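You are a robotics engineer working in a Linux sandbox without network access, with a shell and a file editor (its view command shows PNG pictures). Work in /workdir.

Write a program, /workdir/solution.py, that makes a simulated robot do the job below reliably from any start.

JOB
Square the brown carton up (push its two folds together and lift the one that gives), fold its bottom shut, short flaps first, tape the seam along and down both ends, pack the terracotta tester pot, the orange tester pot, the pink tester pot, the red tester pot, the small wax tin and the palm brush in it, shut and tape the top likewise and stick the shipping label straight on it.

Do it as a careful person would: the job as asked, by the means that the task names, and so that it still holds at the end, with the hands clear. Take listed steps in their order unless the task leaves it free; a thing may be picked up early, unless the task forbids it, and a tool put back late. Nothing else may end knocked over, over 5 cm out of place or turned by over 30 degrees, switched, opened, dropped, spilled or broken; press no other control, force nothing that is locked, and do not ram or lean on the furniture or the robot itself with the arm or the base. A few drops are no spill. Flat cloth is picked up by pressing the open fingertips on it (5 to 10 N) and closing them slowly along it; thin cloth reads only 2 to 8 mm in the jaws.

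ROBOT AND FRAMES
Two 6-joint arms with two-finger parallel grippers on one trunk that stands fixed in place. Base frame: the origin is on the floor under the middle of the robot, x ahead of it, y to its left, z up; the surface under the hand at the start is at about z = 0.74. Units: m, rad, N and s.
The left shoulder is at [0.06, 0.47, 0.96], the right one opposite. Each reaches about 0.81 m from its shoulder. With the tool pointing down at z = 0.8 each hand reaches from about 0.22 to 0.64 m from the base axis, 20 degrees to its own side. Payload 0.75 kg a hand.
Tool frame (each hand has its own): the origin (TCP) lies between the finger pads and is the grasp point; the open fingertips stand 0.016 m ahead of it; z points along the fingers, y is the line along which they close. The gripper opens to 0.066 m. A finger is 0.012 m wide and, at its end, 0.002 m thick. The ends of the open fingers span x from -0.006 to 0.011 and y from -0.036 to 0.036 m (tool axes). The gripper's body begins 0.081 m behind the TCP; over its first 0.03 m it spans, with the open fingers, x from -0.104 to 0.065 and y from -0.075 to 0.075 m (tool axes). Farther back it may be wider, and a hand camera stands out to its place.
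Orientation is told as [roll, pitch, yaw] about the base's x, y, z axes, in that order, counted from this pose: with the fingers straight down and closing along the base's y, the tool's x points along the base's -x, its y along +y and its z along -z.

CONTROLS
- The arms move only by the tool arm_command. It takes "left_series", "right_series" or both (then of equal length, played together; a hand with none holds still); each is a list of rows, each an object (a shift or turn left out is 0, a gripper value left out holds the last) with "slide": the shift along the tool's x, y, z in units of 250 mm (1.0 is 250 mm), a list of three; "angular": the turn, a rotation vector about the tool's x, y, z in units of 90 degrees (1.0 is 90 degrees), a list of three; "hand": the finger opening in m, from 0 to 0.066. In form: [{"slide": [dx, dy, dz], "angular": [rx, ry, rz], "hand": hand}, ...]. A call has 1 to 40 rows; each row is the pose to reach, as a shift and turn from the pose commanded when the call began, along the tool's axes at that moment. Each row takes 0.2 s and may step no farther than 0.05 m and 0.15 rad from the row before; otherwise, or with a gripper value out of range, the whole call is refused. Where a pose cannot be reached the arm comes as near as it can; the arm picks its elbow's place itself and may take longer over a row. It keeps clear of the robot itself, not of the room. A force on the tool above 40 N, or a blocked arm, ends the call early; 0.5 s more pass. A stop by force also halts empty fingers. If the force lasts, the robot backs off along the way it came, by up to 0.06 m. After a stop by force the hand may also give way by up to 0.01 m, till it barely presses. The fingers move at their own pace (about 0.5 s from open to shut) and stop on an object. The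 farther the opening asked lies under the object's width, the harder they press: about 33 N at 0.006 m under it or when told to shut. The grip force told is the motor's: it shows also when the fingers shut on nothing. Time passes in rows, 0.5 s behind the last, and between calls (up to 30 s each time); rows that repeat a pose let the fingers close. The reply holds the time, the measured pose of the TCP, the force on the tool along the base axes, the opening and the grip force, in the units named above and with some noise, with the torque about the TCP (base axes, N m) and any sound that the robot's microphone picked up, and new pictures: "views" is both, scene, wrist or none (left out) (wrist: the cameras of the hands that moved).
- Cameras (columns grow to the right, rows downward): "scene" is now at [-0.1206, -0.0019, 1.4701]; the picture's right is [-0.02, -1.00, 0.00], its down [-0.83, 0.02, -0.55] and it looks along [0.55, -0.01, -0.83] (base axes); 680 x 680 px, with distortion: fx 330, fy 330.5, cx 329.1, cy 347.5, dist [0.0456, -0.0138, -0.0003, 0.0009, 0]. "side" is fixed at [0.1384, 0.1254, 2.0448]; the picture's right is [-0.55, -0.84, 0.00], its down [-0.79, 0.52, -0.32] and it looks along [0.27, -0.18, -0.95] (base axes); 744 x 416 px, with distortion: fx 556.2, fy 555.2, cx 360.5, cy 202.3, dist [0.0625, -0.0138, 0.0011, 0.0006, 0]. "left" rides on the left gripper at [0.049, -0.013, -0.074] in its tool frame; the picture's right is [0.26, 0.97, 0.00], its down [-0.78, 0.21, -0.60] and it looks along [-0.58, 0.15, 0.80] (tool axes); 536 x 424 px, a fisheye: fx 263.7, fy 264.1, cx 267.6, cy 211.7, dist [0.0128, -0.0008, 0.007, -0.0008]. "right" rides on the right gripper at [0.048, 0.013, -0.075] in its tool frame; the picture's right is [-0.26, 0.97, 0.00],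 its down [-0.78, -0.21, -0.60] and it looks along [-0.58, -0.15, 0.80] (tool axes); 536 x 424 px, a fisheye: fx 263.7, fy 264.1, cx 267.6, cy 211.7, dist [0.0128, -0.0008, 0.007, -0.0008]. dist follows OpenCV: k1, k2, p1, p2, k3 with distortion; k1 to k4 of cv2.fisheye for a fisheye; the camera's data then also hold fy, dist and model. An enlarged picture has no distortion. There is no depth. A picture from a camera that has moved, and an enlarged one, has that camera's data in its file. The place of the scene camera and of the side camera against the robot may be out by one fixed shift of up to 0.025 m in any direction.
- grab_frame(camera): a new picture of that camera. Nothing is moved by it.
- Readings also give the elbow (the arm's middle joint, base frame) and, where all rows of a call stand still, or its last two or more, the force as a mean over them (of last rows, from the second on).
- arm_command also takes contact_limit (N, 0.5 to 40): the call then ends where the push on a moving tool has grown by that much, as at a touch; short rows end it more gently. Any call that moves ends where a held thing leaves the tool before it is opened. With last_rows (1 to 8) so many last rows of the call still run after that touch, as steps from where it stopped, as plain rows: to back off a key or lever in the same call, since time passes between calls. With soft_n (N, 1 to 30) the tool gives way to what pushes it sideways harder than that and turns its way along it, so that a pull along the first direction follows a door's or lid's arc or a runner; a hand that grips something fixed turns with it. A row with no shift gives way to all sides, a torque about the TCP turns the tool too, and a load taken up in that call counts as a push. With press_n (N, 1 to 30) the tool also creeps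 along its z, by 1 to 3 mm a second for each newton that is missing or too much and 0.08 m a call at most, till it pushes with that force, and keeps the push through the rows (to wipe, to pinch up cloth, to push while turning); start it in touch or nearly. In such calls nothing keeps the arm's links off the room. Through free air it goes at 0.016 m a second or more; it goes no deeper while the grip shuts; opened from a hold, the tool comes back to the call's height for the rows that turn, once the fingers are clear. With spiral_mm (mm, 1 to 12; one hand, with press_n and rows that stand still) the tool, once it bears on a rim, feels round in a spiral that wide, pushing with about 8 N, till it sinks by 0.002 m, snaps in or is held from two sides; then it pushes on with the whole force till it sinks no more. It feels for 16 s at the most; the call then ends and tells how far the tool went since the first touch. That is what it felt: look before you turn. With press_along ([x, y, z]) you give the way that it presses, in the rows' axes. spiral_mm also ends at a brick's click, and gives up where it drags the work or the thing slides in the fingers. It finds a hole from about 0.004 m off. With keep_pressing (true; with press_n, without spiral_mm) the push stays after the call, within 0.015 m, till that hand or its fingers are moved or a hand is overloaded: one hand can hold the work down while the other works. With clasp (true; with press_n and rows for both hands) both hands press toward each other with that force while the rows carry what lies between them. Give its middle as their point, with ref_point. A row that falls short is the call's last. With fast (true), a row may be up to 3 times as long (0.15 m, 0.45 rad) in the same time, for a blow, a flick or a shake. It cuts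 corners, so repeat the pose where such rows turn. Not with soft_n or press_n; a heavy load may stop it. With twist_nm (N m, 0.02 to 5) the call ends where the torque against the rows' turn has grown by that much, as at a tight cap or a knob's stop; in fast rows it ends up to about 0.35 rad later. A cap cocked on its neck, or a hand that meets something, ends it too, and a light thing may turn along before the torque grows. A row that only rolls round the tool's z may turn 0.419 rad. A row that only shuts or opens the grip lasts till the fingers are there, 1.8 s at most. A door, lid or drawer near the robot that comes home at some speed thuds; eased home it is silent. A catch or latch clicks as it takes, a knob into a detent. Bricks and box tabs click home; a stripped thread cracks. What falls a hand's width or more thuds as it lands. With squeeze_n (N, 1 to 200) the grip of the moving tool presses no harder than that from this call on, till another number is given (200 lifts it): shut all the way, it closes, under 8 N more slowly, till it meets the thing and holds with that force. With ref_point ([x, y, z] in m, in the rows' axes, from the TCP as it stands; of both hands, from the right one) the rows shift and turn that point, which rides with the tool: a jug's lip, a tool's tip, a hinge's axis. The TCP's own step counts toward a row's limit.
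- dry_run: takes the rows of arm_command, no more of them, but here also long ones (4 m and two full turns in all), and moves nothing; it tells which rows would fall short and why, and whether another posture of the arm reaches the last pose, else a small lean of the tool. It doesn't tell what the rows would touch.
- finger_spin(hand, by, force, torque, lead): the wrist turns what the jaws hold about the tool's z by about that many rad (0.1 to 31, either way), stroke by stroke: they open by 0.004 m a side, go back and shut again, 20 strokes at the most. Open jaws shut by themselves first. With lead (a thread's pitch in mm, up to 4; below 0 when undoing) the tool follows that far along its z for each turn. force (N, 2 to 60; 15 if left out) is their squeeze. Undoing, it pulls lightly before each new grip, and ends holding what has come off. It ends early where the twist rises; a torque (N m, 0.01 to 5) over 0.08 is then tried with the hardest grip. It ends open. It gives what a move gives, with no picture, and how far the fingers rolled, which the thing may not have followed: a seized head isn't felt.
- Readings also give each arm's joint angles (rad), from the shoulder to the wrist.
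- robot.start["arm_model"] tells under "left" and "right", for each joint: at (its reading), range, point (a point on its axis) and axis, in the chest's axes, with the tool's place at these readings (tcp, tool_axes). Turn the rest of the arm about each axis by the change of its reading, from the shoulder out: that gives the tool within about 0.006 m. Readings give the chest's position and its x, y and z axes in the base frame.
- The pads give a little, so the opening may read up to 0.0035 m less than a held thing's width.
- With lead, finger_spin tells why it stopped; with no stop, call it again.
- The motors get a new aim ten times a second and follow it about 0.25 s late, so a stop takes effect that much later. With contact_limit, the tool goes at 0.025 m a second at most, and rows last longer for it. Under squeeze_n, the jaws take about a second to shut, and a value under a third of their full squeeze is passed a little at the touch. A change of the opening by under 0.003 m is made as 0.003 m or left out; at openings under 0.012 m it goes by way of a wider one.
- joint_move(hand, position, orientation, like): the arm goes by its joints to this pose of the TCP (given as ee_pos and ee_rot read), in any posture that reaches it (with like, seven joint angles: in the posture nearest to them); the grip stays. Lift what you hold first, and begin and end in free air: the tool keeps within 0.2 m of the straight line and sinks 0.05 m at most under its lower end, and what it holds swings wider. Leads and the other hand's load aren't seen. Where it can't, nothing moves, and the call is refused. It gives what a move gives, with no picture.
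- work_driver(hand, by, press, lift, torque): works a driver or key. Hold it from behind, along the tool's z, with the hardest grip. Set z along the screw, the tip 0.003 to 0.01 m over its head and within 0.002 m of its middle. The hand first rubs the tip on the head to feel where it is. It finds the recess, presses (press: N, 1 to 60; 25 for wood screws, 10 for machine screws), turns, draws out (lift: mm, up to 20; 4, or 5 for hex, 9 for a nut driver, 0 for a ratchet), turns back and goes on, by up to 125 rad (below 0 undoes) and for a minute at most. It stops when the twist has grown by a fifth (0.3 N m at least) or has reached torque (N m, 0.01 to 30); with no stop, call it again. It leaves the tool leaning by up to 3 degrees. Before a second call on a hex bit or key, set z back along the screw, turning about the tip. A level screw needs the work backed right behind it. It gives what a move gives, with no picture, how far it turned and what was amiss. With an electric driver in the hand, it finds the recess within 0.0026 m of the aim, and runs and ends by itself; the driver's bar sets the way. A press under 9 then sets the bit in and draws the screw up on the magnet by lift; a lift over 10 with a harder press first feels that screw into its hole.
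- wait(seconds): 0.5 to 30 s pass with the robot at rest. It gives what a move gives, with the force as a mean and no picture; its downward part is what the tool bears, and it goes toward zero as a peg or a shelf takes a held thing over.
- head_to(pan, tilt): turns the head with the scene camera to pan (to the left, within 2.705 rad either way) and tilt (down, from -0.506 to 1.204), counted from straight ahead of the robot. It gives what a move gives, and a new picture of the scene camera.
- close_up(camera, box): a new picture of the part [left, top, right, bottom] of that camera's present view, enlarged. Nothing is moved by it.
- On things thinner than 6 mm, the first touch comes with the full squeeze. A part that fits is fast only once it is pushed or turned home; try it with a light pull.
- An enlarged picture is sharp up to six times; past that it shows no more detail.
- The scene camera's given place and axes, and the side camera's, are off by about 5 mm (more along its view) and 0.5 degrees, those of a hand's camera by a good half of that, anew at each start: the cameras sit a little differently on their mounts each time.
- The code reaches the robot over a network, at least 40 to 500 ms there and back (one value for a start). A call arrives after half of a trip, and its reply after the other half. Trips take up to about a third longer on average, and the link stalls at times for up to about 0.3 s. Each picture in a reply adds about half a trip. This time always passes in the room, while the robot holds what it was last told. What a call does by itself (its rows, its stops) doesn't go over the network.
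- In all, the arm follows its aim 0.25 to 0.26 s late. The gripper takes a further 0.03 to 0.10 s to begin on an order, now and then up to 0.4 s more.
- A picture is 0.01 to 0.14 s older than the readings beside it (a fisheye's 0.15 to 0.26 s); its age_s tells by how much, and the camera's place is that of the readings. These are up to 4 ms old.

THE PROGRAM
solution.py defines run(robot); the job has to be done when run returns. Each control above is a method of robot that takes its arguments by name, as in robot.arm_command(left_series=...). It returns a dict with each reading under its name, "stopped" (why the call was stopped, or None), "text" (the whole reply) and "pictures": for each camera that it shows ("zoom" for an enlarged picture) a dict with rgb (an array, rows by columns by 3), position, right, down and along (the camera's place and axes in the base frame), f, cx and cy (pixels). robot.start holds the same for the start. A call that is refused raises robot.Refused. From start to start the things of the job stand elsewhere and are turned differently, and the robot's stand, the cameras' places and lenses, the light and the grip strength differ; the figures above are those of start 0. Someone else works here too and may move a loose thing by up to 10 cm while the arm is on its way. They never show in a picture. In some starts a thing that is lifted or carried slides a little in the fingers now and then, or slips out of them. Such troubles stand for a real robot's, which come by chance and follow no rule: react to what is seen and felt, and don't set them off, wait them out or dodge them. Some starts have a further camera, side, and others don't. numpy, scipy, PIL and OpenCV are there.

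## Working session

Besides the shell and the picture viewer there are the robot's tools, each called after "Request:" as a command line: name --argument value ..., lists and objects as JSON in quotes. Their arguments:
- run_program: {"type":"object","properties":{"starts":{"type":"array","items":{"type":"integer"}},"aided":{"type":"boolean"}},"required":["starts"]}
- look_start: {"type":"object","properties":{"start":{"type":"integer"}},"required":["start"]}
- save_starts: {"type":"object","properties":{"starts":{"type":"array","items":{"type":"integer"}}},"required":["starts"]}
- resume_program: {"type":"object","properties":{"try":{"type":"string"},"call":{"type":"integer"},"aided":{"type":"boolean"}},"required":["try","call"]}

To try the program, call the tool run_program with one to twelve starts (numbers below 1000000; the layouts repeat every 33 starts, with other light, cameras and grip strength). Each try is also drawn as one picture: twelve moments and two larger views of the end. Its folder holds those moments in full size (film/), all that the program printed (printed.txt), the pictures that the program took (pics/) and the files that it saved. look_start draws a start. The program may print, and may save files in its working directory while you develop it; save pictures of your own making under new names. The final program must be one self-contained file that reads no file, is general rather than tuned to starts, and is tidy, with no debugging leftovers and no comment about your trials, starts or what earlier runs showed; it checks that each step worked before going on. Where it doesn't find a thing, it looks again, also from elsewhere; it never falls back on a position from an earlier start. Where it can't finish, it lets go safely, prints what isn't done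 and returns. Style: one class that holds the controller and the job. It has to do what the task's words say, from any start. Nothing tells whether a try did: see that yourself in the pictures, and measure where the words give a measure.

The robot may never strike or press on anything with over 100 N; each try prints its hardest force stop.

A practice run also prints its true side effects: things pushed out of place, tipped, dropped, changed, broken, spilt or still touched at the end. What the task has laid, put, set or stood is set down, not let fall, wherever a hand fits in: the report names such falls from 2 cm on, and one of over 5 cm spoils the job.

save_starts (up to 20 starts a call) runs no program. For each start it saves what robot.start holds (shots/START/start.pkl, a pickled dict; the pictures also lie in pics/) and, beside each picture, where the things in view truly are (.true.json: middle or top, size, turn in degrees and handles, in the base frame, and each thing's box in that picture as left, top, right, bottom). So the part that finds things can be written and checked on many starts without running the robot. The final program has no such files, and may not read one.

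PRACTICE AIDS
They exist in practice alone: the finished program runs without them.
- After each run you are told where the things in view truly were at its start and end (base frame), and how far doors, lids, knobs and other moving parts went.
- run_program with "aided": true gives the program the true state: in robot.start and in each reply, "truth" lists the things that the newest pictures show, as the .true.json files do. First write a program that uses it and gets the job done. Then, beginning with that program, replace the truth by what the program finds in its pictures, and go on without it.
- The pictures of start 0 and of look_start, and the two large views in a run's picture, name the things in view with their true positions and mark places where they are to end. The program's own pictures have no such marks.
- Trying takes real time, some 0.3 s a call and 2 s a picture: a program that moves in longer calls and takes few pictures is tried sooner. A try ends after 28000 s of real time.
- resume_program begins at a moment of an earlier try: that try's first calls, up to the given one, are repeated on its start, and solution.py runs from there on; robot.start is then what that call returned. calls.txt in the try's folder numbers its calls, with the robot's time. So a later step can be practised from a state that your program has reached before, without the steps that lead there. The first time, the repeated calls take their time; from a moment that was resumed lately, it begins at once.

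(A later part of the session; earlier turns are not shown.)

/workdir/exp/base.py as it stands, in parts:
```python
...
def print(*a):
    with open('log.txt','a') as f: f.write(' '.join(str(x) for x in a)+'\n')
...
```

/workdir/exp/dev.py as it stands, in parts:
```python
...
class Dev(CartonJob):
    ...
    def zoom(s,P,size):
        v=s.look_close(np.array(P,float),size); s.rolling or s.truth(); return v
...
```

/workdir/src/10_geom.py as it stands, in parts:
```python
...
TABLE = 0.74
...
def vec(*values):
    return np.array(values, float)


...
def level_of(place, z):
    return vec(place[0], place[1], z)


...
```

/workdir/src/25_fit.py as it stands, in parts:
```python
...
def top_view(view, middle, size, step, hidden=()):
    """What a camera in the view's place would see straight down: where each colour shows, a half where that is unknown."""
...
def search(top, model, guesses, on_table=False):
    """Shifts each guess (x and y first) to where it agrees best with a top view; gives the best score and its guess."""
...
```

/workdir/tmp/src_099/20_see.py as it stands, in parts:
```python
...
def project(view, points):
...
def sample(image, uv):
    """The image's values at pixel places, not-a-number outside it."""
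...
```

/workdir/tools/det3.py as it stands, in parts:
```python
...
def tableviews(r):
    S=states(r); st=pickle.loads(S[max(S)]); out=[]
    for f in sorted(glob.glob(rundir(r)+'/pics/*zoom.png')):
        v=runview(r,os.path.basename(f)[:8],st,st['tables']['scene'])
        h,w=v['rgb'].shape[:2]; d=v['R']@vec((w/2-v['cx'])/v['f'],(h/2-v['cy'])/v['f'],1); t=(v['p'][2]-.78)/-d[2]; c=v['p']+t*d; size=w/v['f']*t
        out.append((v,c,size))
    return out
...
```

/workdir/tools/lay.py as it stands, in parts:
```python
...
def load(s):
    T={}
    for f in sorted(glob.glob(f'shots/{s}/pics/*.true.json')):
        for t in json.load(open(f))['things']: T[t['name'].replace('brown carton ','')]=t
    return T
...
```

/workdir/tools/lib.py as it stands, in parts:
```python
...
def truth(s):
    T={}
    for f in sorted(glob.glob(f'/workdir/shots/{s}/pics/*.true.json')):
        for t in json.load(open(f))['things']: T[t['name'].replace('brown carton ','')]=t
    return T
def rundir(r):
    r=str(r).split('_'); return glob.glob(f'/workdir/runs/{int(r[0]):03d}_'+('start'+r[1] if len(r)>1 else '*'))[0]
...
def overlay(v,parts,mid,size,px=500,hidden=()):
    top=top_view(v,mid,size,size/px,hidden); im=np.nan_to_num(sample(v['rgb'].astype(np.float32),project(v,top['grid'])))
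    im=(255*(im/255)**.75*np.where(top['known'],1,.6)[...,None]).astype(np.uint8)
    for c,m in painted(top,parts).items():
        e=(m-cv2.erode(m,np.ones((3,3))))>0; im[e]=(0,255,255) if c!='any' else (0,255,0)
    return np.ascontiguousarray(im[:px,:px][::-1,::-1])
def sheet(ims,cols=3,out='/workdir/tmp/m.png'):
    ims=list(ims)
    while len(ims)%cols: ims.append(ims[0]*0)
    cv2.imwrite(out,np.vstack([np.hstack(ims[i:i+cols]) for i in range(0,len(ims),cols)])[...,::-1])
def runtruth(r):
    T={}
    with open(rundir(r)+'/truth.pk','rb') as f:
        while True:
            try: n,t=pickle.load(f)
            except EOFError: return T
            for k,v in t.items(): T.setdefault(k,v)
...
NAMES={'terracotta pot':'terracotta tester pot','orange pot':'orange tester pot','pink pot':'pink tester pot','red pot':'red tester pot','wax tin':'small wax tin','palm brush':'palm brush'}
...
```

Request:
resume_program --try "102_start1" --call 227 --aided true

```text
start 1: the program ran to its end; ended at 640 s after 50 calls; force stops 0; side effects: none; picture: runs/119_start1/film.png
truly, at the start (base frame, m): brown carton middle [0.419, -0.204, 0.742], turned -86.0 degrees; terracotta tester pot middle [0.334, -0.029, 0.766], turned -31.0 degrees; brown carton inside top [0.374, -0.207, 0.823], turned -86.0 degrees; orange tester pot middle [0.353, 0.105, 0.766], turned -20.0 degrees; pink tester pot middle [0.303, 0.196, 0.766], turned -135.0 degrees; red tester pot middle [0.539, 0.071, 0.766], turned 92.0 degrees; small wax tin middle [0.429, 0.147, 0.754], turned 89.0 degrees; palm brush middle [0.451, -0.007, 0.771], turned -180.0 degrees; shipping label middle [0.631, 0.092, 0.815], turned -74.0 degrees; brown carton left bottom flap middle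 [0.33, -0.18, 0.748], turned to 0.0 degrees (shut 90.0, open 0.0); brown carton front bottom flap middle [0.328, -0.21, 0.742], turned to 0.0 degrees (shut 90.0, open 0.0); brown carton left wall middle [0.417, -0.174, 0.748], turned to 2.0 degrees (shut 90.0, open 0.0); brown carton back bottom flap middle [0.338, -0.37, 0.751], turned to 0.0 degrees (shut 90.0, open 0.0); brown carton left top flap middle [0.504, -0.168, 0.748], turned to 0.0 degrees (shut 90.0, open 0.0); brown carton front top flap middle [0.51, -0.198, 0.742], turned to 0.0 degrees (shut 90.0, open 0.0); brown carton back wall middle [0.43, -0.364, 0.751], turned to 178.0 degrees (shut 90.0, open 0.0)
truly, at the end (base frame, m): brown carton middle [0.319, -0.223, 0.871], turned -61.0 degrees; terracotta tester pot middle [0.449, 0.071, 0.766], turned -16.0 degrees; brown carton inside top [0.391, -0.184, 0.916], turned -61.0 degrees; orange tester pot middle [0.353, 0.105, 0.766], turned -20.0 degrees; pink tester pot middle [0.303, 0.196, 0.766], turned -135.0 degrees; red tester pot middle [0.539, 0.071, 0.766], turned 92.0 degrees; small wax tin middle [0.429, 0.147, 0.754], turned 89.0 degrees; palm brush middle [0.589, -0.048, 0.771], turned 169.0 degrees; shipping label middle [0.631, 0.092, 0.815], turned -74.0 degrees; brown carton right wall middle [0.446, -0.284, 0.871], turned to 88.5 degrees (shut 90.0, open 0.0); brown carton right bottom flap middle [0.427, -0.248, 0.918], turned to 90.0 degrees (shut 90.0, open 0.0); brown carton front bottom flap middle [0.355, -0.204, 0.922], turned to 90.2 degrees (shut 90.0, open 0.0); brown carton right top flap middle [0.445, -0.284, 0.784], turned to 0.0 degrees (shut 90.0, open 0.0); spindle middle [0.365, -0.815, 0.808], turned -90.0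 degrees; brown carton front top flap middle [0.319, -0.224, 0.78], turned to -0.9 degrees (shut 90.0, open 0.0); red tape gun middle [0.56, -0.584, 0.769], turned 27.0 degrees
truly, parts that move: brown carton left bottom flap turns from 90 (shut) to 0 (open) degrees: 0 at the start, 0 to 105.2 on the way, 90 at the end; brown carton front bottom flap turns from 90 (shut) to 0 (open) degrees: 0 at the start, 0 to 90.3 on the way, 90.2 at the end; brown carton left wall turns from 90 (shut) to 0 (open) degrees: 2 at the start, 2 to 134.8 on the way, 88.5 at the end; brown carton back bottom flap turns from 90 (shut) to 0 (open) degrees: 0 at the start, 0 to 90.3 on the way, 90.3 at the end; brown carton left top flap turns from 90 (shut) to 0 (open) degrees: 0 at the start, 0 to 0.4 on the way, 0.3 at the end; brown carton front top flap turns from 90 (shut) to 0 (open) degrees: 0 at the start, -3.9 to 0.5 on the way, -0.9 at the end; brown carton back wall turns from 90 (shut) to 0 (open) degrees: 178 at the start, 45.2 to 178 on the way, 91.5 at the end; brown carton back top flap turns from 90 (shut) to 0 (open) degrees: 0 at the start, 0 to 4.3 on the way, 2 at the end
```

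```bash
cd /workdir && ./l.sh 170 40; cat src/20_see.py src/25_fit.py
```

```text
== runs/119_start1
#227 t=524 real=0 > finish_strip
  leans [-65, -70, -71, -72, -73]
  #239 [-119   -1  -13] true [-125   -1  -16] ax [-2  1] lean -68 rot [ 0 -2 -2] F [-2  0 -1] box 1 o22.1 rip
  #241 [-117    0  -26] true [-125   -2  -33] ax [-3  1] lean -68 rot [ 0 -2 -4] F [-7  1 -2] box 1 o22.1 rip
  #243 [-115    0  -31] true [-125   -3  -43] ax [-3  1] lean -67 rot [ 1 -3 -5] F [-4  1 -1] box 1 o22.4 rip
  #245 [-115   -1  -48] true [-125   -3  -58] ax [-3  1] lean -69 rot [ 1 -2 -4] F [ 6 -6 -1] box 1 o22.4
   #246 heard ['snap']
   t=577 tip [-189   33  -16] tilt 41.8 twist -4.1 roll 0.5 o22.1
#251 t=577 real=61 > let_go right
#256 t=592 real=74 > put_gun_back
whole True
end #277 t=639 real=111


# ---------------------------------------------------------------------- pictures
# A view is a picture's dict with two more entries: the camera's true place "p" and axes "R".

def project(view, points):
    c = (np.asarray(points, float) - view["p"]) @ view["R"]
    k, model = view.get("dist"), view.get("model")
    if model == "fisheye":
        r = np.hypot(c[..., 0], c[..., 1]) + 1e-12
        t = np.arctan2(r, c[..., 2])
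        x, y = (c[..., i] / r * t * (1 + k[0] * t ** 2 + k[1] * t ** 4 + k[2] * t ** 6 + k[3] * t ** 8) for i in (0, 1))
    else:
        x, y = (c[..., i] / np.maximum(c[..., 2], 1e-4) for i in (0, 1))
        if model:
            r2 = np.minimum(x * x + y * y, 2.5)
            g = 1 + k[0] * r2 + k[1] * r2 ** 2 + k[4] * r2 ** 3
            x, y = x * g + 2 * k[2] * x * y + k[3] * (r2 + 2 * x * x), y * g + k[2] * (r2 + 2 * y * y) + 2 * k[3] * x * y
    return np.stack([view["cx"] + view["f"] * x, view["cy"] + view.get("fy", view["f"]) * y], axis=-1)


def sample(image, uv):
    """The image's values at pixel places, not-a-number outside it."""
    uv = np.asarray(uv, np.float32)
    flat = uv.reshape(-1, 2)
    flat = np.pad(flat, ((0, -len(flat) % 256), (0, 0))).reshape(-1, 256, 2)
    values = cv2.remap(image, flat, None, cv2.INTER_LINEAR, borderValue=(np.nan,) * 4)
    return values.reshape(-1, *image.shape[2:])[:uv.size // 2].reshape(uv.shape[:-1] + image.shape[2:])


def level_grid(x0, x1, y0, y1, z, step):
    xs, ys = np.meshgrid(np.arange(x0, x1, step), np.arange(y0, y1, step), indexing="ij")
    return np.stack([xs, ys, np.full_like(xs, z)], axis=-1)


def smooth(view):
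    if "smooth" not in view:
        view["smooth"] = cv2.GaussianBlur(view["rgb"].astype(np.float32), (0, 0), 0.7)
    return view["smooth"]


def edge_normals(view, points, along, outward):
    """Pixel places of points on edges, and the picture's directions across these edges."""
    uv = project(view, points)
    normals = (project(view, points + 0.001 * along) - uv)[:, ::-1] * [1, -1]
    normals /= np.linalg.norm(normals, axis=1, keepdims=True) + 1e-9
    side = np.einsum("ij,ij->i", project(view, points + 0.001 * outward) - uv, normals)
    return uv, normals * np.where(side < 0, -1, 1)[:, None]


def peaks(strength, steps):
    """For each row: where it is greatest, between the steps, and how great."""
    rows = np.arange(len(strength))
    best = np.clip(strength.argmax(axis=1), 2, strength.shape[1] - 3)
    near = np.clip(strength[rows[:, None], best[:, None] + np.arange(-2, 3)], 0, None) ** 2 + 1e-9
    return (near * steps[best[:, None] + np.arange(-2, 3)]).sum(axis=1) / near.sum(axis=1), strength[rows, best]


def flat_outline():
    """Points round the flat carton: two that may show as its outline from behind, the one that does from before it, and the way out."""
    half, rim, rows = (LENGTH + WIDTH) / 2, HEIGHT / 2 + FLAP, []
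    for side in (-1, 1):
        for d in np.r_[0.012 - half:-0.04:0.006, -0.016:half - 0.006:0.006]:
            long = (d, side * rim, CARD if d < -0.03 else FLAT_TOP)
            short = (d, side * (rim - 0.004), 2 * CARD + 0.035 * (d + half)) if d < -0.03 else long
            rows.append((long, short, (np.nan,) * 3, (0, side, 0)))
        for w in np.r_[-0.12:-0.058:0.006, -0.042:0.043:0.006, 0.06:0.121:0.006]:
            top = vec(side * (half - SLOT / 2 * (abs(w) > HEIGHT / 2)), w, FLAT_TOP if side > 0 else 2 * CARD)
            rows.append((top, top, top - 2 * CARD * Z, (side, 0, 0)))
    return np.array(rows).transpose(1, 0, 2)


def flat_edges(view, place, reach):
    """Matches the flat carton's outline: points in its own axes, the pixels found for them, the edges' normals."""
    (long, short, foot, outward), axes, middle = flat_outline(), turn(Z, place[2]), level_of(place, TABLE)
    eye = (view["p"] - middle) @ axes
    beyond = [np.sum((edge - eye) * outward, axis=1, keepdims=True) / (eye[2] - edge[:, 2:]) for edge in (long, short)]
    own = np.where(beyond[0] < 0, foot, np.where(beyond[0] > beyond[1], long, short))
    sharp = np.isfinite(own[:, 2])
    own[~sharp] = long[~sharp]
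    uv, normals = edge_normals(view, middle + own @ axes.T, np.cross(Z, outward) @ axes.T, outward @ axes.T)
    steps = np.arange(-reach - 2, reach + 2.01, 0.5)
    tone = sample(smooth(view), uv[:, None] + steps[None, :, None] * normals[:, None]) / view["table"]
    warm, light = tone[..., 0] - tone[..., 2], tone.sum(axis=-1)
    fall = np.nan_to_num(warm[:, :-4] - warm[:, 4:], nan=-1)
    fall[~(light[:, 4:] > 0.4 * light[:, :-4])] = -1
    across, strength = peaks(fall, steps[2:-2])
    good = (strength > 0.14) & (sharp | (reach > 12))
    return own[good], (uv + across[:, None] * normals)[good], normals[good]


def table_colour(view):
    """The bare table's colour: the commonest one on the part of it before the robot."""
    colours = sample(smooth(view), project(view, level_grid(0.25, 0.68, -0.72, 0.2, TABLE, 0.006))).reshape(-1, 3)
    colours = colours[np.isfinite(colours).all(axis=1)]
    light = colours.sum(axis=1)
    colours = colours[light > 0.5 * np.median(light)]
    warm = (colours[:, 0] - colours[:, 2]) / (colours.sum(axis=1) + 20)
    return np.median(colours[warm < np.percentile(warm, 35)], axis=0)


def true_pose(hand, q, errors):
    p, R = arm_chain(hand, q + errors.joints)[:2]
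    return p + errors.base, R


def corrected(hand, q, errors, p, R):
    """The true pose of something that rides on a hand and is read at a pose."""
    (read_p, read_R), (true_p, true_R) = arm_chain(hand, q)[:2], true_pose(hand, q, errors)
    return true_p + true_R @ read_R.T @ (p - read_p), true_R @ read_R.T @ R


def set_place(view, errors):
    """Gives a view its camera's true place."""
    camera = view["camera"]
    u, _, v = np.linalg.svd(np.array([view["right"], view["down"], view["along"]]).T)
    p, R = view["position"] + u @ v @ errors[camera].seat[:3], u @ v @ Rotation.from_rotvec(errors[camera].seat[3:]).as_matrix()
    view["p"], view["R"] = corrected(camera, view["q"], errors[camera], p, R) if camera in HANDS else (p, R)
    return view


def finger_edges(view, errors, reach):
    """Matches the ends of the open fingers in their hand's picture: tool points, pixels found, normals."""
    own, along, outward = [], [], []
    for side in (-1, 1):
        corners = FINGER_END * [1, side, 1]
        for a, b, count in ((corners[0], corners[1], 8), (corners[2], corners[3], 4), (corners[3], corners[4], 8)):
            own += [a + t * (b - a) for t in np.linspace(0.15, 0.85, count)]
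            along += [unit(b - a)] * count
            outward += [unit((a + b) / 2 - corners.mean(axis=0))] * count
    p, R = true_pose(view["camera"], view["q"], errors[view["camera"]])
    uv, normals = edge_normals(view, p + np.array(own) @ R.T, np.array(along) @ R.T, np.array(outward) @ R.T)
    steps = np.arange(-reach - 2, reach + 2.01, 0.5)
    light = sample(smooth(view), uv[:, None] + steps[None, :, None] * normals[:, None]).sum(axis=-1)
    across, strength = peaks(np.nan_to_num(light[:, 4:] - light[:, :-4]) * (light[:, :-4] < 200), steps[2:-2])
    good = strength > 70
    return np.array(own)[good], (uv + across[:, None] * normals)[good], normals[good]


def calibrate(views, place):
    """Fits the flat carton's place and the errors of the arms and the cameras to the carton's and the fingers' edges."""
    arm = [0.002, 0.002, 0.003] + [0.005] * 3 + [0.04, 0.01, 0.012, 0.07, 0.05, 0.06] + [0.004, 0.004, 0.002]
    spread = np.array([0.03, 0.03, 3] + arm * 2 + [0.02] * 3 + [0.009] * 3)
    on_hands = [view for view in views if view["camera"] in HANDS]

    def unpack(x):
        errors = {camera: Errors(*np.split(part, (6, 12))) for camera, part in zip(CAMERAS, np.split(x[3:], (15, 30)))}
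        for view in views:
            set_place(view, errors)
        return place + x[:3], errors

    def misses(x):
        at, errors = unpack(x)
        frames = [(level_of(at, TABLE), turn(Z, at[2]))] * len(views)
        frames += [true_pose(view["camera"], view["q"], errors[view["camera"]]) for view in on_hands]
        return [np.einsum("ij,ij->i", project(view, p + own @ R.T) - found, normals)
                for view, (p, R), (own, found, normals) in zip(views + on_hands, frames, matches)]

    def cost(x):
        miss = np.concatenate(misses(x)) / tolerance
        return np.r_[np.sign(miss) * tolerance * np.sqrt(np.log1p(miss ** 2)), 3 * x / spread]

    x = np.zeros(len(spread))
    for reach in (50, 35, 18, 8, 4):
        at, errors = unpack(x)
        matches = [flat_edges(view, at, reach) for view in views] + [finger_edges(view, errors, min(reach, 14)) for view in on_hands]
        tolerance = reach / (2 if reach > 20 else 4)
        x = least_squares(cost, x, x_scale=spread, max_nfev=12).x
    if np.median([np.sum(np.abs(miss) < 1.5) for miss in misses(x)[:len(views)]]) < 60:
        raise RuntimeError("the cameras don't agree on the flat carton")
    return unpack(x)


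# ---------------------------------------------------------------------- fitting models to pictures
# A model is a list of convex parts (points, colour); later parts cover earlier ones.

def cylinder(radius, low, high, middle=(0.0, 0.0)):
    return np.array([(middle[0] + radius * cos(a), middle[1] + radius * sin(a), z) for a in range(0, 360, 15) for z in (low, high)])


def cuboid(*spans):
    return np.array(list(itertools.product(*spans)))


def placed(parts, p, R):
    return [(p + points @ R.T, colour) for points, colour in parts]


def flat_parts(place):
    half, rim = (LENGTH + WIDTH) / 2, HEIGHT / 2 + FLAP
    layers = [cuboid((-half, -0.03), (-rim, rim), (0, 2 * CARD)), cuboid((-0.03, half), (-rim, rim), (CARD, FLAT_TOP))]
    return placed([(points, "card") for points in layers], level_of(place, TABLE), turn(Z, place[2]))


def carton_parts(skew, upper, lower):
    """Walls that lean by skew, and the flaps (near, right, far, left) at both ends, turned inward by their angles."""
    corners = [vec(along * (LENGTH / 2 + CARD) + across * WIDTH / 2 * sin(skew), across * (WIDTH / 2 * cos(skew) + CARD), 0)
               for along, across in ((-1, -1), (1, -1), (1, 1), (-1, 1))]
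    parts = []
    for a, b, *angles in zip(corners, corners[1:] + corners[:1], upper, lower):
        way = unit(b - a)
        inward = np.cross(Z, way)
        parts.append(np.array([corner + up * HEIGHT / 2 * Z for corner in (a, b) for up in (-1, 1)]))
        for up, angle in zip((1, -1), angles):
            out, under = up * Z * cos(angle) + inward * sin(angle), inward * cos(angle) - up * Z * sin(angle)
            parts.append(np.array([corner + up * HEIGHT / 2 * Z + CARD / 2 * (inward + side * under) + reach * out
                                   for corner in (a + 0.005 * way, b - 0.005 * way) for reach in (0, FLAP) for side in (-1, 1)]))
    return [(points, "card") for points in parts]


def thing_parts(name, place, eye):
    """A thing that stands at a place (x, y), or lies there with its top toward a heading (x, y, heading)."""
    thing = THINGS[name]
    parts = [(cylinder(*shape), colour) for *shape, colour in thing.rings]
    if len(place) == 2:
        return placed(parts, level_of(place, TABLE), np.eye(3))
    foot = level_of(place, TABLE + thing.width / 2) - thing.height / 2 * heading(place[2])
    return placed(parts if (eye - foot) @ heading(place[2]) > 0 else parts[::-1], foot, turn(Z, place[2]) @ turn(Y, 90))


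def gun_parts(roller, G):
    run = np.array([(x, y, z) for x, y in ((-0.057, 0.082), (-0.011, -0.005)) for z in (-0.024, 0.024)])
    return placed([(cuboid((-0.294, -0.169), (0.0245, 0.0445), (-0.016, 0.016)), "red"),
                   (np.r_[cylinder(ROLLER, -0.026, 0.026), cuboid((-0.0145,), (0.0245,), (-0.026, 0.026))], "any"), (run, "tape"),
                   (cylinder(ROLLER, -0.024, 0.024), "tape"), (cylinder(ROLLER, 0.026, 0.026), "black"),
                   (cylinder(0.054, -0.024, 0.024, GUN_ROLL), "tape"), (cylinder(0.038, 0.024, 0.024, GUN_ROLL), "red")], roller, G)


def label_parts(middle, yaw):
    return placed([(cuboid(*(np.outer(LABEL, (-0.5, 0.5))), (0,)), "paper")], middle, turn(Z, yaw))


def feeder_parts(place):
    middle = level_of(place, LABEL_LEVEL)
    return placed([(cuboid(*FEEDER), "dark")], middle, turn(Z, place[2])) + label_parts(middle, place[2])


def gun_pose(place):
    """The roller's middle and the axes of the gun that lies with the middle of its grip and its heading as given."""
    G = turn(Z, place[2])
    return level_of(place, GUN_LEVEL) - G @ (GUN_GRIP * (1, 1, 0)), G


def arm_parts(hand, q, opening):
    """The hand and the links of an arm, a little larger than they are."""
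    p, R, joints, _ = arm_chain(hand, q)
    parts = [cuboid(*(np.array(part) + (-0.006, 0.006))) for part in HAND_PARTS + HAND_STRUTS]
    parts += [np.r_[cuboid((-0.005, 0.014), side * (opening / 2 + vec(-0.004, 0.008)), (0.021,)),
                    cuboid((-0.033, 0.033), side * (opening / 2 + vec(-0.004, 0.032)), (-0.05, -0.085))] for side in (-1, 1)]
    ball = cuboid(*[(-0.042, 0.042)] * 3)
    links = [(np.r_[a + ball, b + ball], "any") for a, b in zip(joints[1:3], joints[2:4])]
    return placed([(points, "any") for points in parts], p, R) + links


def top_view(view, middle, size, step, hidden=()):
    """What a camera in the view's place would see straight down: where each colour shows, a half where that is unknown."""
    grid = level_grid(middle[0] - size / 2, middle[0] + size / 2, middle[1] - size / 2, middle[1] + size / 2, middle[2], step)
    corner = (view["p"] - grid[0, 0]) / step
    top = {"p": view["p"], "R": np.stack([Y, X, -Z], axis=1), "f": corner[2], "cx": corner[1], "cy": corner[0], "grid": grid, "step": step,
           "view": view}
    tone = (sample(smooth(view), project(view, grid)) + 1) / view["table"]
    known = top["known"] = np.isfinite(tone[..., 0]) & ((grid - view["p"]) @ view["R"][:, 2] > 0)
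    for mask in painted(top, hidden).values():
        known &= mask == 0
    tone = np.nan_to_num(tone, nan=1.0)
    total = tone.sum(axis=-1)
    light, warm, green = total / 3, (tone[..., 0] - tone[..., 2]) / total, (1.5 * tone[..., 1]) / total - 0.5
    bare = light[known & (np.abs(warm) < 0.05) & (light > 0.5) & (light < 1.5)]
    top["tones"] = np.stack([light / (np.percentile(bare, 70) if len(bare) > known.size / 20 else 1.0), warm, green], axis=-1)
    top["seen"] = {colour: np.where(known, cv2.inRange(top["tones"], *np.array(ranges, float).T) / 255, 0.5).astype(np.float32)
                   for colour, ranges in COLOURS.items()}
    return top


def painted(top, parts):
    """For each colour of a model, the mask of where it shows in a top view."""
    colours = sorted({colour for _, colour in parts})
    labels = np.zeros(top["known"].shape, np.uint8)
    for points, colour in parts:
        below = np.c_[points[:, :2], np.minimum(points[:, 2], top["p"][2] - 0.01)]
        outline = cv2.convexHull(np.clip(16 * project(top, below), -3e5, 3e5).astype(np.int32))
        cv2.fillConvexPoly(labels, outline, colours.index(colour) + 1, shift=4)
    return {colour: (labels == k + 1).astype(np.float32) for k, colour in enumerate(colours)}


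def widened(top, mask):
    return cv2.dilate(mask, np.ones((2 * int(0.012 / top["step"]) + 1,) * 2))


def weighted(top, parts, known=1.0):
    """For each telling colour of a model, weights that set where it should show against a band round that."""
    masks = painted(top, parts)
    telling, weights = 1 - masks.pop("any", 0), {}
    area = max(sum(np.sum(mask * known) for mask in masks.values()), sum(mask.sum() for mask in masks.values()) / 3, 1)
    for colour, mask in masks.items():
        inside, band = known * mask, known * (telling * widened(top, mask) - mask)
        weights[colour] = (inside - band * inside.sum() / (band.sum() + 1)) / area
    return weights


def agreement(top, parts):
    """How well the visible part of a model agrees with a top view: 1 at best, 0 where nothing stands out."""
    return sum(np.sum(top["seen"][colour] * weight) for colour, weight in weighted(top, parts, top["known"]).items())


def search(top, model, guesses, on_table=False):
    """Shifts each guess (x and y first) to where it agrees best with a top view; gives the best score and its guess."""
    def spread(colour, weight):
        return cv2.filter2D(top["seen"][colour], -1, weight, anchor=anchor[::-1].tolist(), borderType=cv2.BORDER_REPLICATE)

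    found = []
    for guess in guesses:
        anchor = np.round((guess[:2] - top["grid"][0, 0, :2]) / top["step"]).astype(int)
        score = sum(spread(*entry) for entry in weighted(top, model(guess)).items())
        if on_table:
            shape = sum(painted(top, model(guess)).values())
            band = widened(top, shape) - shape
            score *= np.minimum(spread("table", band / band.sum()) / 0.6, 1)
        found.append((score.max(), np.r_[top["grid"].reshape(-1, 3)[score.argmax(), :2], guess[2:]]))
    return max(found, key=lambda entry: entry[0])


def fit(tops, model, guess, spread, blurs=(8, 6, 4, 4, 3, 2, 2)):
    """Refines a model's parameters on top views, from coarse to fine; spread is how far each may be off."""
    colours = sorted({colour for _, colour in model(guess)} & set(COLOURS))

    def flatten(pictures, blur):
        return np.concatenate([cv2.GaussianBlur(cv2.resize(picture[colour] * top["known"], None, fx=1 / blur, fy=1 / blur,
                                                           interpolation=cv2.INTER_AREA), (0, 0), 0.8).ravel()
                               for top, picture in zip(tops, pictures) for colour in colours])

    def drawn(x, blur):
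        parts = model(guess + x * spread)
        return flatten([painted(top, parts) for top in tops], blur)

    x, spread = np.zeros(len(guess)), np.array(spread)
    for blur in blurs:
        slopes = np.array([drawn(x + d, blur) - drawn(x - d, blur) for d in 0.1 * np.eye(len(x))]) / 0.2
        miss = drawn(x, blur) - flatten([top["seen"] for top in tops], blur)
        x -= np.linalg.solve(slopes @ slopes.T + np.eye(len(x)), slopes @ miss + x)
    return guess + x * spread, np.mean([agreement(top, model(guess + x * spread)) for top in tops])


def find_flat(view, hidden):
    """The flat carton's middle and the heading from its low fold to its raised one; None if it isn't in view."""
    middle = vec(0.5, -0.2, TABLE + 0.01)
    score, place = search(top_view(view, middle, 1.2, 0.005, hidden), flat_parts, [vec(*middle[:2], yaw) for yaw in range(-180, 0, 5)])
    place, quality = fit([top_view(view, level_of(place, middle[2]), 0.52, 0.0013, hidden)], flat_parts, place, (0.02, 0.02, 8))
    axes, along, across = turn(Z, place[2]), np.arange(-0.05, 0.0501, 0.001), np.r_[-0.12:-0.06:0.005, 0.06:0.12:0.005]
    strips = level_of(place, TABLE + FLAT_TOP) + along[:, None, None] * axes[:, 0] + across[None, :, None] * axes[:, 1]
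    light = np.nan_to_num(sample(smooth(view), project(view, strips))).sum(axis=-1).mean(axis=1)
    slots = cv2.blur(light[None], (25, 1))[0] - cv2.blur(light[None], (5, 1))[0]
    place[2] += 180 * (slots[along > 0.02].max() > slots[along < -0.02].max())
    return place if quality > 0.6 else None
```

```bash
cd /workdir; for s in 14 22 10 3 2; do echo "== $s"; cut -c1-210 runs/102_start$s/log.txt | grep -v "^  @\|flat \[" | tail -14; done; ls runs/102_start14/pics | tail -5; sed -n 1,40p tools/lib.py; cat tools/det3.py
```

```text
== 14
  #56 gun [ 0.437 -0.542  3.586] err 2 -2 -0.4
e 1994, in script line 1829, in work line 1815, in <lambda> line 1739, in attempt line 1750, in look_round line 1901, in find_label line 1034, in find_label line 1024, in find_fixture line 995, in searches line
end #59 t=124 real=116
== 22
#122 t=161 real=157 > let_go right
  seeks  69/85 67/87 66/86 63/88 51/91 -0/0
#135 t=164 real=167 > let_go left
#139 t=171 real=169 > let_go right
  seeks  70/85 67/86 67/87 63/88 51/91 -0/0
#152 t=174 real=180 > let_go left
#156 t=181 real=182 > let_go right
  seeks  70/86 67/86 67/87 63/88 51/91 -0/0
#169 t=184 real=193 > let_go left
#173 t=191 real=196 > let_go right
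  seeks  69/86 67/86 67/87 63/88 51/91 -0/0
#186 t=194 real=206 > let_go left
#190 t=201 real=212 > let_go right
end #194 t=204 real=214
== 10
#679 t=1168 real=1019 > let_go right
  #688 box [ 0.396 -0.192  0.843] -58.6 q 0.90 skew -0.5 [1 5 2 0] err 4 -2 0 -0.0 n2
  seeks  -42/38
#691 t=1175 real=1027 > let_go left
#695 t=1179 real=1028 > let_go right
  #704 box [ 0.396 -0.192  0.843] -58.6 q 0.90 skew -0.6 [1 5 2 1] err 4 -2 0 -0.1 n2
  seeks  -42/39
#707 t=1186 real=1036 > let_go left
#711 t=1190 real=1037 > let_go right
  #720 box [ 0.395 -0.192  0.843] -58.5 q 0.90 skew -0.3 [1 5 2 0] err 4 -2 0 0.1 n2
  seeks  -43/38
#723 t=1197 real=1045 > let_go left
#727 t=1201 real=1046 > let_go right
end #731 t=1204 real=1048
== 3
#195 t=437 real=353 > let_go right
#201 t=441 real=357 > let_go left
#205 t=446 real=360 > let_go right
#211 t=450 real=364 > let_go left
#215 t=456 real=366 > let_go right
#221 t=460 real=370 > let_go left
#225 t=465 real=373 > let_go right
#231 t=469 real=377 > let_go left
#235 t=475 real=380 > let_go right
#241 t=479 real=384 > let_go left
#245 t=484 real=386 > let_go right
#251 t=488 real=390 > let_go left
#255 t=494 real=392 > let_go right
end #259 t=498 real=394
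== 2
  #107 lowered to 2 at [ 290 -430]
#113 t=187 real=170 > pick right terracotta pot 0.035
  #118 confirm [ 2 -4] q 0.86 err [ 9 -2]
  #130 lowered to 2 at [ 330 -510]
#135 t=223 real=199 > turn_flat -16.0
#149 t=259 real=224 > turn_flat -16.0
#156 t=276 real=236 > turn_flat 7.615
#170 t=305 real=257 > open_carton 0.009
  #191 box [ 0.445 -0.265  0.823] -60.4 q 0.88 skew -3.9 [-7  1  1 -2] err 3 10 0 0.2 n5
#191 t=383 real=326 > stand_up [ 0.445 -0.265  0.823] [ 0.494 -0.87   0.   ] [ 0.395 -0.19   0.871] [ 0.515 -0.857  0.   ]
#191 !! stand_up: the right hand can't reach [ 0.273 -0.312  1.005]
#191 t=383 real=326 > let_go left
#195 t=387 real=328 > let_go right
end #199 t=390 real=330
075_zoom.png
076_zoom.json
076_zoom.png
077_zoom.json
077_zoom.png
import glob,json,pickle,sys,os,time
for f in sorted(glob.glob('/workdir/src/[0-8]*.py')): pass
exec(''.join(open(f).read() for f in sorted(glob.glob('/workdir/src/[0-8]*.py'))))
np.set_printoptions(precision=3,suppress=True,linewidth=170)
def plain(pic):
    v=dict(pic); v['p']=np.array(pic['position'],float); u,_,w=np.linalg.svd(np.array([pic['right'],pic['down'],pic['along']],float).T); v['R']=u@w; return v
def loadview(path):
    path=path.replace('.png',''); d=json.load(open(path+'.json')); d['rgb']=cv2.imread(path+'.png')[...,::-1].copy(); return plain(d)
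def truth(s):
    T={}
    for f in sorted(glob.glob(f'/workdir/shots/{s}/pics/*.true.json')):
        for t in json.load(open(f))['things']: T[t['name'].replace('brown carton ','')]=t
    return T
def rundir(r):
    r=str(r).split('_'); return glob.glob(f'/workdir/runs/{int(r[0]):03d}_'+('start'+r[1] if len(r)>1 else '*'))[0]
def states(r):
    S={}
    with open(rundir(r)+'/state.pk','rb') as f:
        while True:
            try: k,s=pickle.load(f)
            except EOFError: return S
            S[k]=s
def errs(d): return {c:Errors(*t) for c,t in d['errors'].items()} if 'errors' in d else {c:Errors(d['mounts'][c],d['offsets'].get(c),np.zeros(3)) for c in CAMERAS}
def runview(r,name,st,table=None):
    v=loadview(glob.glob(rundir(r)+f'/pics/*{name}*.png')[0]); v['camera']='scene'; v['q']=None
    set_place(v,errs(st)); v['table']=table if table is not None else table_colour(v); return v
def overlay(v,parts,mid,size,px=500,hidden=()):
    top=top_view(v,mid,size,size/px,hidden); im=np.nan_to_num(sample(v['rgb'].astype(np.float32),project(v,top['grid'])))
    im=(255*(im/255)**.75*np.where(top['known'],1,.6)[...,None]).astype(np.uint8)
    for c,m in painted(top,parts).items():
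        e=(m-cv2.erode(m,np.ones((3,3))))>0; im[e]=(0,255,255) if c!='any' else (0,255,0)
    return np.ascontiguousarray(im[:px,:px][::-1,::-1])
def sheet(ims,cols=3,out='/workdir/tmp/m.png'):
    ims=list(ims)
    while len(ims)%cols: ims.append(ims[0]*0)
    cv2.imwrite(out,np.vstack([np.hstack(ims[i:i+cols]) for i in range(0,len(ims),cols)])[...,::-1])
def runtruth(r):
    T={}
    with open(rundir(r)+'/truth.pk','rb') as f:
        while True:
exec(open('/workdir/tools/lib.py').read())
def tableviews(r):
    S=states(r); st=pickle.loads(S[max(S)]); out=[]
    for f in sorted(glob.glob(rundir(r)+'/pics/*zoom.png')):
        v=runview(r,os.path.basename(f)[:8],st,st['tables']['scene'])
        h,w=v['rgb'].shape[:2]; d=v['R']@vec((w/2-v['cx'])/v['f'],(h/2-v['cy'])/v['f'],1); t=(v['p'][2]-.78)/-d[2]; c=v['p']+t*d; size=w/v['f']*t
        out.append((v,c,size))
    return out
if __name__=='__main__':
  ims=[]
  for r in ('79_1','79_2','79_4','79_8','78_12'):
    V=tableviews(r); T=runtruth(r); 
    big=[v for v,c,s in V if s>.7 and c[1]>-.02][-1],[v for v,c,s in V if s>.7 and c[1]<-.4][-1]
    for n in ('wax tin','palm brush','red pot'):
        C=[]
        for v,mid in zip(big,(vec(.5,.08,.78),vec(.5,-.5,.78))):
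            tp=top_view(v,mid,.7,.002); m=lambda x:thing_parts(n,level_of(x,TABLE+THINGS[n].height/2),Z,v['p'])
            on=np.minimum(cv2.blur(tp['seen']['table']*tp['known'],(70,70))/.3,1)
            for i in range(3):
                sc,g=search(tp,m,[mid[:2]],True); cl=top_view(v,level_of(g,.78),.14,.0005); x,q=fit([cl],m,g,(.01,.01)); radius,_,level,colour=THINGS[n].rings[-1]; inner,outer=(sample(cl['seen'][colour],project(cl,level_of(x,TABLE)+cylinder(k*radius,level,level))) for k in (.8,1.2)); rd=np.mean(inner*(1-outer))
                C.append((sc,q,x,v,rd))
                for a in tp['seen'].values(): a[sum(painted(tp,m(g)).values())>0]=0
        print(r,n,*['%.2f/%.2f/%.2f%s'%(sc,q,rd,'*'*int(np.linalg.norm(x-T[NAMES[n]]['centre'][:2])<.015)) for sc,q,x,v,rd in sorted(C,key=lambda c:-c[0])[:5]])
        for sc,q,x,v,parts in sorted(C,key=lambda c:-c[0])[:4]:
            im=overlay(v,[],level_of(x,.77),.14,190); ok=np.linalg.norm(x-T[NAMES[n]]['centre'][:2])<.015
            cv2.putText(im,'%.2f %.2f %s'%(sc,q,'OK'*int(ok)),(3,16),0,.55,(255,255,0),2); ims.append(im)
  sheet(ims,8)
```

```bash
cd /workdir && python3 - <<'E'
import cv2,glob,numpy as np
ims=[]
for s,ks in ((14,[-2]),(22,[-7,-6]),(10,[-2]),(3,[-2]),(3,[-1])):
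    fs=sorted(glob.glob(f'runs/102_start{s}/pics/*zoom.png'))
    for k in ks:
        im=cv2.resize(cv2.imread(fs[k]),(500,500)); cv2.putText(im,f'{s} {fs[k][-12:-9]}',(5,20),0,.7,(0,255,255),2); ims.append(im)
cv2.imwrite('tmp/m.png',np.vstack([np.hstack(ims[:3]),np.hstack(ims[3:])]))
E
grep -n "open_carton\|!!\| box \| q " runs/102_start3/log.txt | cut -c1-200 | head -12; grep -n "pick\|lowered\|!!\|things" runs/102_start10/log.txt | cut -c1-200 | head -30
```

```text
9:  #73 confirm [-1 -2] q 0.68 err [-4 -3]
12:  #96 confirm [ 0 -2] q 0.85 err [-2 -3]
23:#141 t=294 real=241 > open_carton 0.009
25:#152 !! open_carton: the folds didn't give
32:#170 t=344 real=292 > open_carton 0.01
34:  #191 box [ 0.489 -0.277  0.823] -70.1 q 0.86 skew 46.6 [1 7 1 1] err -1 -6 29 -1.3 n4
7:  #68 things pin[453,-85]e[-1,-5] ora[296,63]e[0,-5] ter[290,-42]e[-1,-4] red[603,-145]e[-1,-6] wax[378,5]e[0,-5] pal[451,18]e[-1,-5]
8:#70 t=115 real=126 > pick right red pot 0.035
10:  #87 lowered to 2 at [610 -90]
11:#93 t=163 real=154 > pick right pink pot 0.035
13:  #110 lowered to 2 at [ 610 -430]
14:#116 t=195 real=182 > pick right terracotta pot 0.035
16:  #133 lowered to 2 at [ 290 -550]
17:#139 t=231 real=215 > pick right wax tin 0.035
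19:  #156 lowered to 2 at [ 610 -510]
20:#162 t=268 real=246 > pick right palm brush 0.035
22:  #180 lowered to 2 at [ 290 -630]
66:  #397 things ora[296,63]e[0,-5] red[612,-96]e[-1,-6] pin[610,-428]e[-2,-5] ter[292,-549]e[-3,-2] wax[609,-514]e[-2,-5] pal[290,-630]e[-42,20]
67:#397 t=804 real=720 > pick right terracotta pot 0.202
69:#402 !! pick: the terracotta pot is not where it was
75:  #423 things ora[296,63]e[0,-5] red[612,-96]e[-1,-6] pin[610,-428]e[-2,-5] wax[608,-514]e[-3,-5] pal[290,-630]e[-42,20] ter[380,-543]e[-3,-3]
76:#423 t=830 real=741 > pick right terracotta pot 0.202
78:  #444 lowered to 10 at [ 430 -171]
82:  #458 things ora[296,63]e[0,-5] red[612,-96]e[-1,-6] pin[610,-428]e[-2,-5] wax[608,-514]e[-3,-5] pal[290,-630]e[-42,20]
83:#458 t=875 real=780 > pick right orange pot 0.202
85:  #479 lowered to 10 at [ 360 -210]
89:  #493 things red[612,-96]e[-1,-6] pin[610,-428]e[-2,-5] wax[608,-514]e[-3,-5] pal[290,-630]e[-42,20]
90:#493 t=934 real=830 > pick right pink pot 0.202
92:  #514 lowered to 10 at [ 459 -224]
96:  #526 things red[612,-96]e[-1,-6] wax[608,-514]e[-3,-5] pal[290,-630]e[-42,20]
97:#528 t=977 real=872 > pick right red pot 0.035
99:  #545 lowered to 2 at [330  30]
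103:  #559 things wax[608,-514]e[-3,-5] pal[290,-630]e[-42,20] red[331,31]e[0,-5]
104:#559 t=1021 real=905 > pick right red pot 0.202
106:  #580 lowered to 10 at [ 395 -262]
110:  #591 things wax[608,-514]e[-3,-5] pal[290,-630]e[-42,20]
```

View /workdir/tmp/m.png

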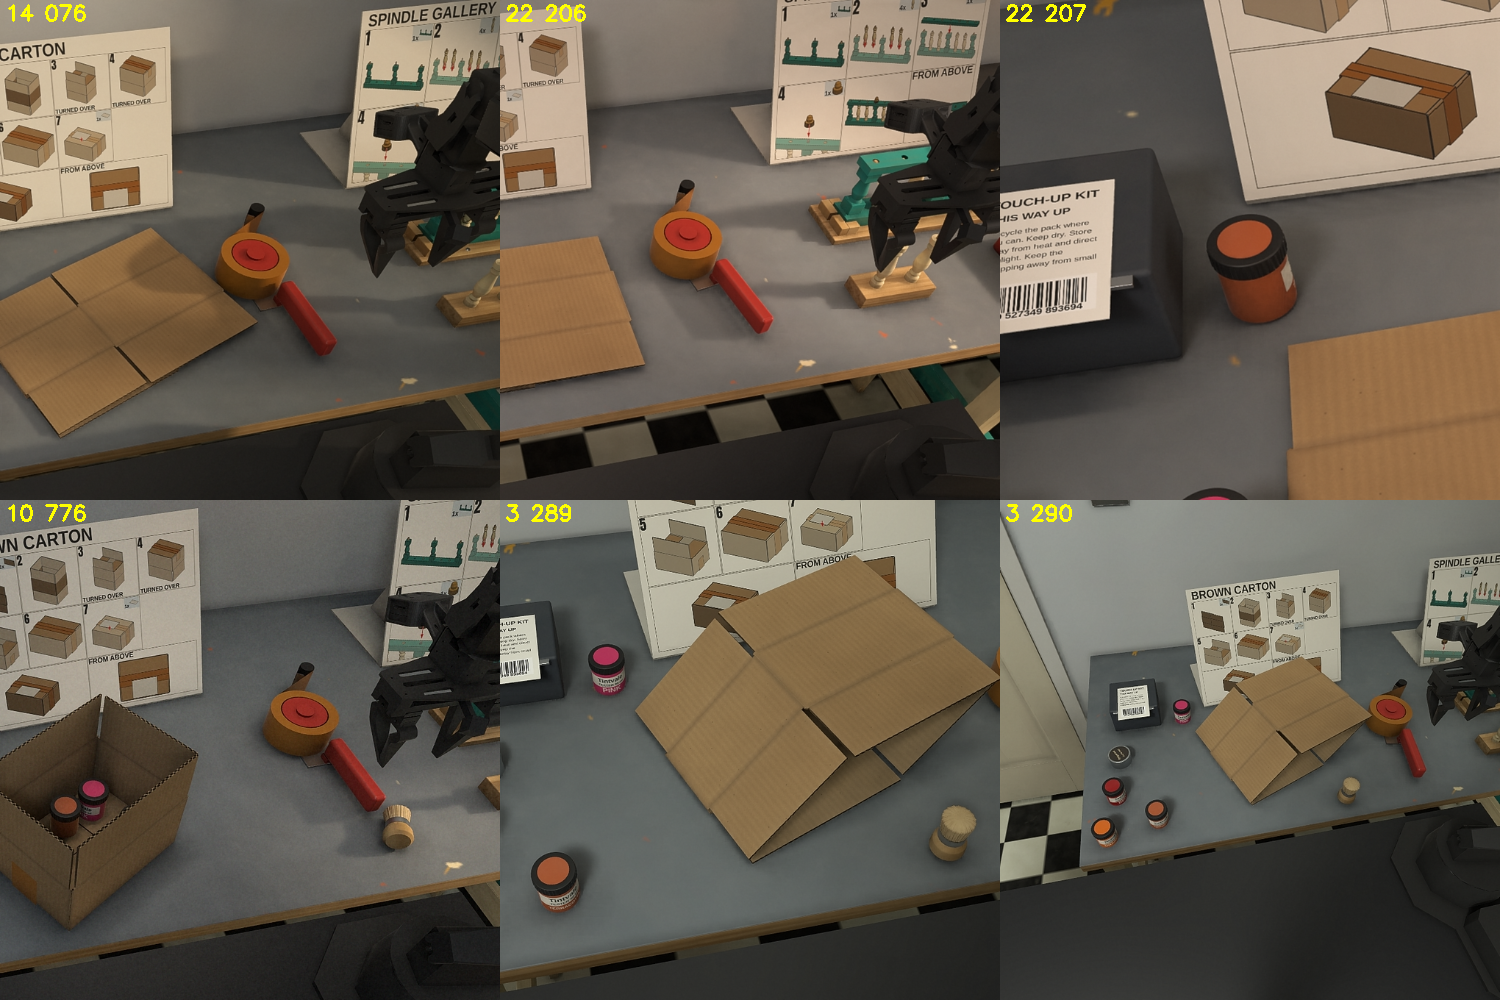

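```bash
cd /workdir && cat > tmp/t.py <<'E'
exec(open('/workdir/tools/lib.py').read())
import sys
last=None
with open(rundir(sys.argv[1])+'/truth.pk','rb') as f:
    while True:
        try: n,T=pickle.load(f)
        except EOFError: break
        t=T.get(sys.argv[2])
        if t:
            s=(np.round(t['centre'],2).tolist(),t.get('tilt'))
            if s!=last: print('after',seen if last else '-','at',n,t['centre'],t.get('tilt'),t.get('yaw'))
            last=s; seen=n
E
python3 tmp/t.py 102_10 "palm brush"; sed -n 20,34p runs/102_start10/log.txt | cut -c1-150
cat > tmp/d.py <<'E'
exec(open('/workdir/tools/det3.py').read().split("if __name__")[0])
ims=[]
for r,name in (('102_14','label'),('102_22','thing')):
    V=tableviews(r); T=runtruth(r)
    v=[v for v,c,s in V if s>.7 and c[1]>-.02][-1]
    print({k[:6]:t['centre'] for k,t in T.items() if k in NAMES or 'label' in k})
    top=top_view(v,vec(.5,.08,.815 if name=='label' else .78),.7,.002)
    ims.append(overlay(v,[],vec(.5,.08,.78),.7,500))
    a,b=('paper','dark') if name=='label' else ('lid','wood')
    ims.append(cv2.resize((255*np.dstack([top['seen'][a],top['seen'][b],top['seen']['table']*.5])).astype(np.uint8)[::-1,::-1],(500,500)))
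    if name=='label':
        t=T['shipping label']; i=np.round((vec(*t['centre'][:2])-top['grid'][0,0,:2])/.002).astype(int); print('label tones',np.percentile(top['tones'][i[0]-20:i[0]+20,i[1]-14:i[1]+14].reshape(-1,3),[30,60,90],axis=0))
        print(search(top,feeder_parts,[vec(.5,.08,y) for y in range(-80,91,10)],True),search(top,feeder_parts,[vec(.5,.08,y) for y in range(-80,91,10)]))
    else:
        for k in ('small wax tin','palm brush'):
            t=T[k]; tp=top_view(v,level_of(t['centre'],TABLE+(.028 if 'tin' in k else .055)),.024,.001); print(k,np.percentile(sample(top['tones'],project(top,tp['grid'])).reshape(-1,3),[20,50,80],axis=0))
sheet(ims,4)
E
python3 tmp/d.py
```

```text
after - at 7 [0.452, 0.023, 0.771] 0 101.0
after 167 at 185 [0.332, -0.65, 0.759] 92 78.0
#162 t=268 real=246 > pick right palm brush 0.035
  #167 confirm [2 0] q 0.85 err [ 0 -5]
  #180 lowered to 2 at [ 290 -630]
  #185 flat [  0.395  -0.322 -92.279] err -1 -3 0.0
#185 t=310 real=279 > drag_flat [0.008 0.054 0.   ]
  #192 flat [  0.404  -0.266 -92.664] err 0 -4 0.2
#192 t=324 real=290 > drag_flat [0.007 0.055 0.   ]
  #199 flat [  0.413  -0.208 -93.203] err 0 -4 0.2
#199 t=340 real=302 > turn_flat 13.203
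  #206 flat [  0.404  -0.21  -86.363] err 0 -4 0.2
#206 t=361 real=315 > turn_flat 6.363
  #213 flat [  0.4    -0.211 -83.61 ] err 0 -4 0.0
#213 t=381 real=328 > drag_flat [0.013 0.013 0.   ]
  #220 flat [  0.417  -0.195 -83.136] err -1 -5 -0.0
#220 t=396 real=339 > open_carton 0.009
{'palm b': [0.325, -0.023, 0.771], 'shippi': [0.618, 0.059, 0.815], 'label ': [0.644, 0.065, 0.777]}
label tones [[1.922 0.038 0.002]
 [2.171 0.04  0.003]
 [2.294 0.048 0.004]]
(np.float32(0.727546), array([ 0.616,  0.056, 10.   ])) (np.float32(0.727546), array([ 0.616,  0.056, 10.   ]))
{'palm b': [0.35, 0.31, 0.771], 'shippi': [0.64, 0.225, 0.815]}
small wax tin [[0.39  0.101 0.009]
 [0.444 0.112 0.012]
 [0.644 0.122 0.015]]
palm brush [[1.106 0.147 0.016]
 [1.172 0.151 0.017]
 [1.233 0.155 0.018]]
```

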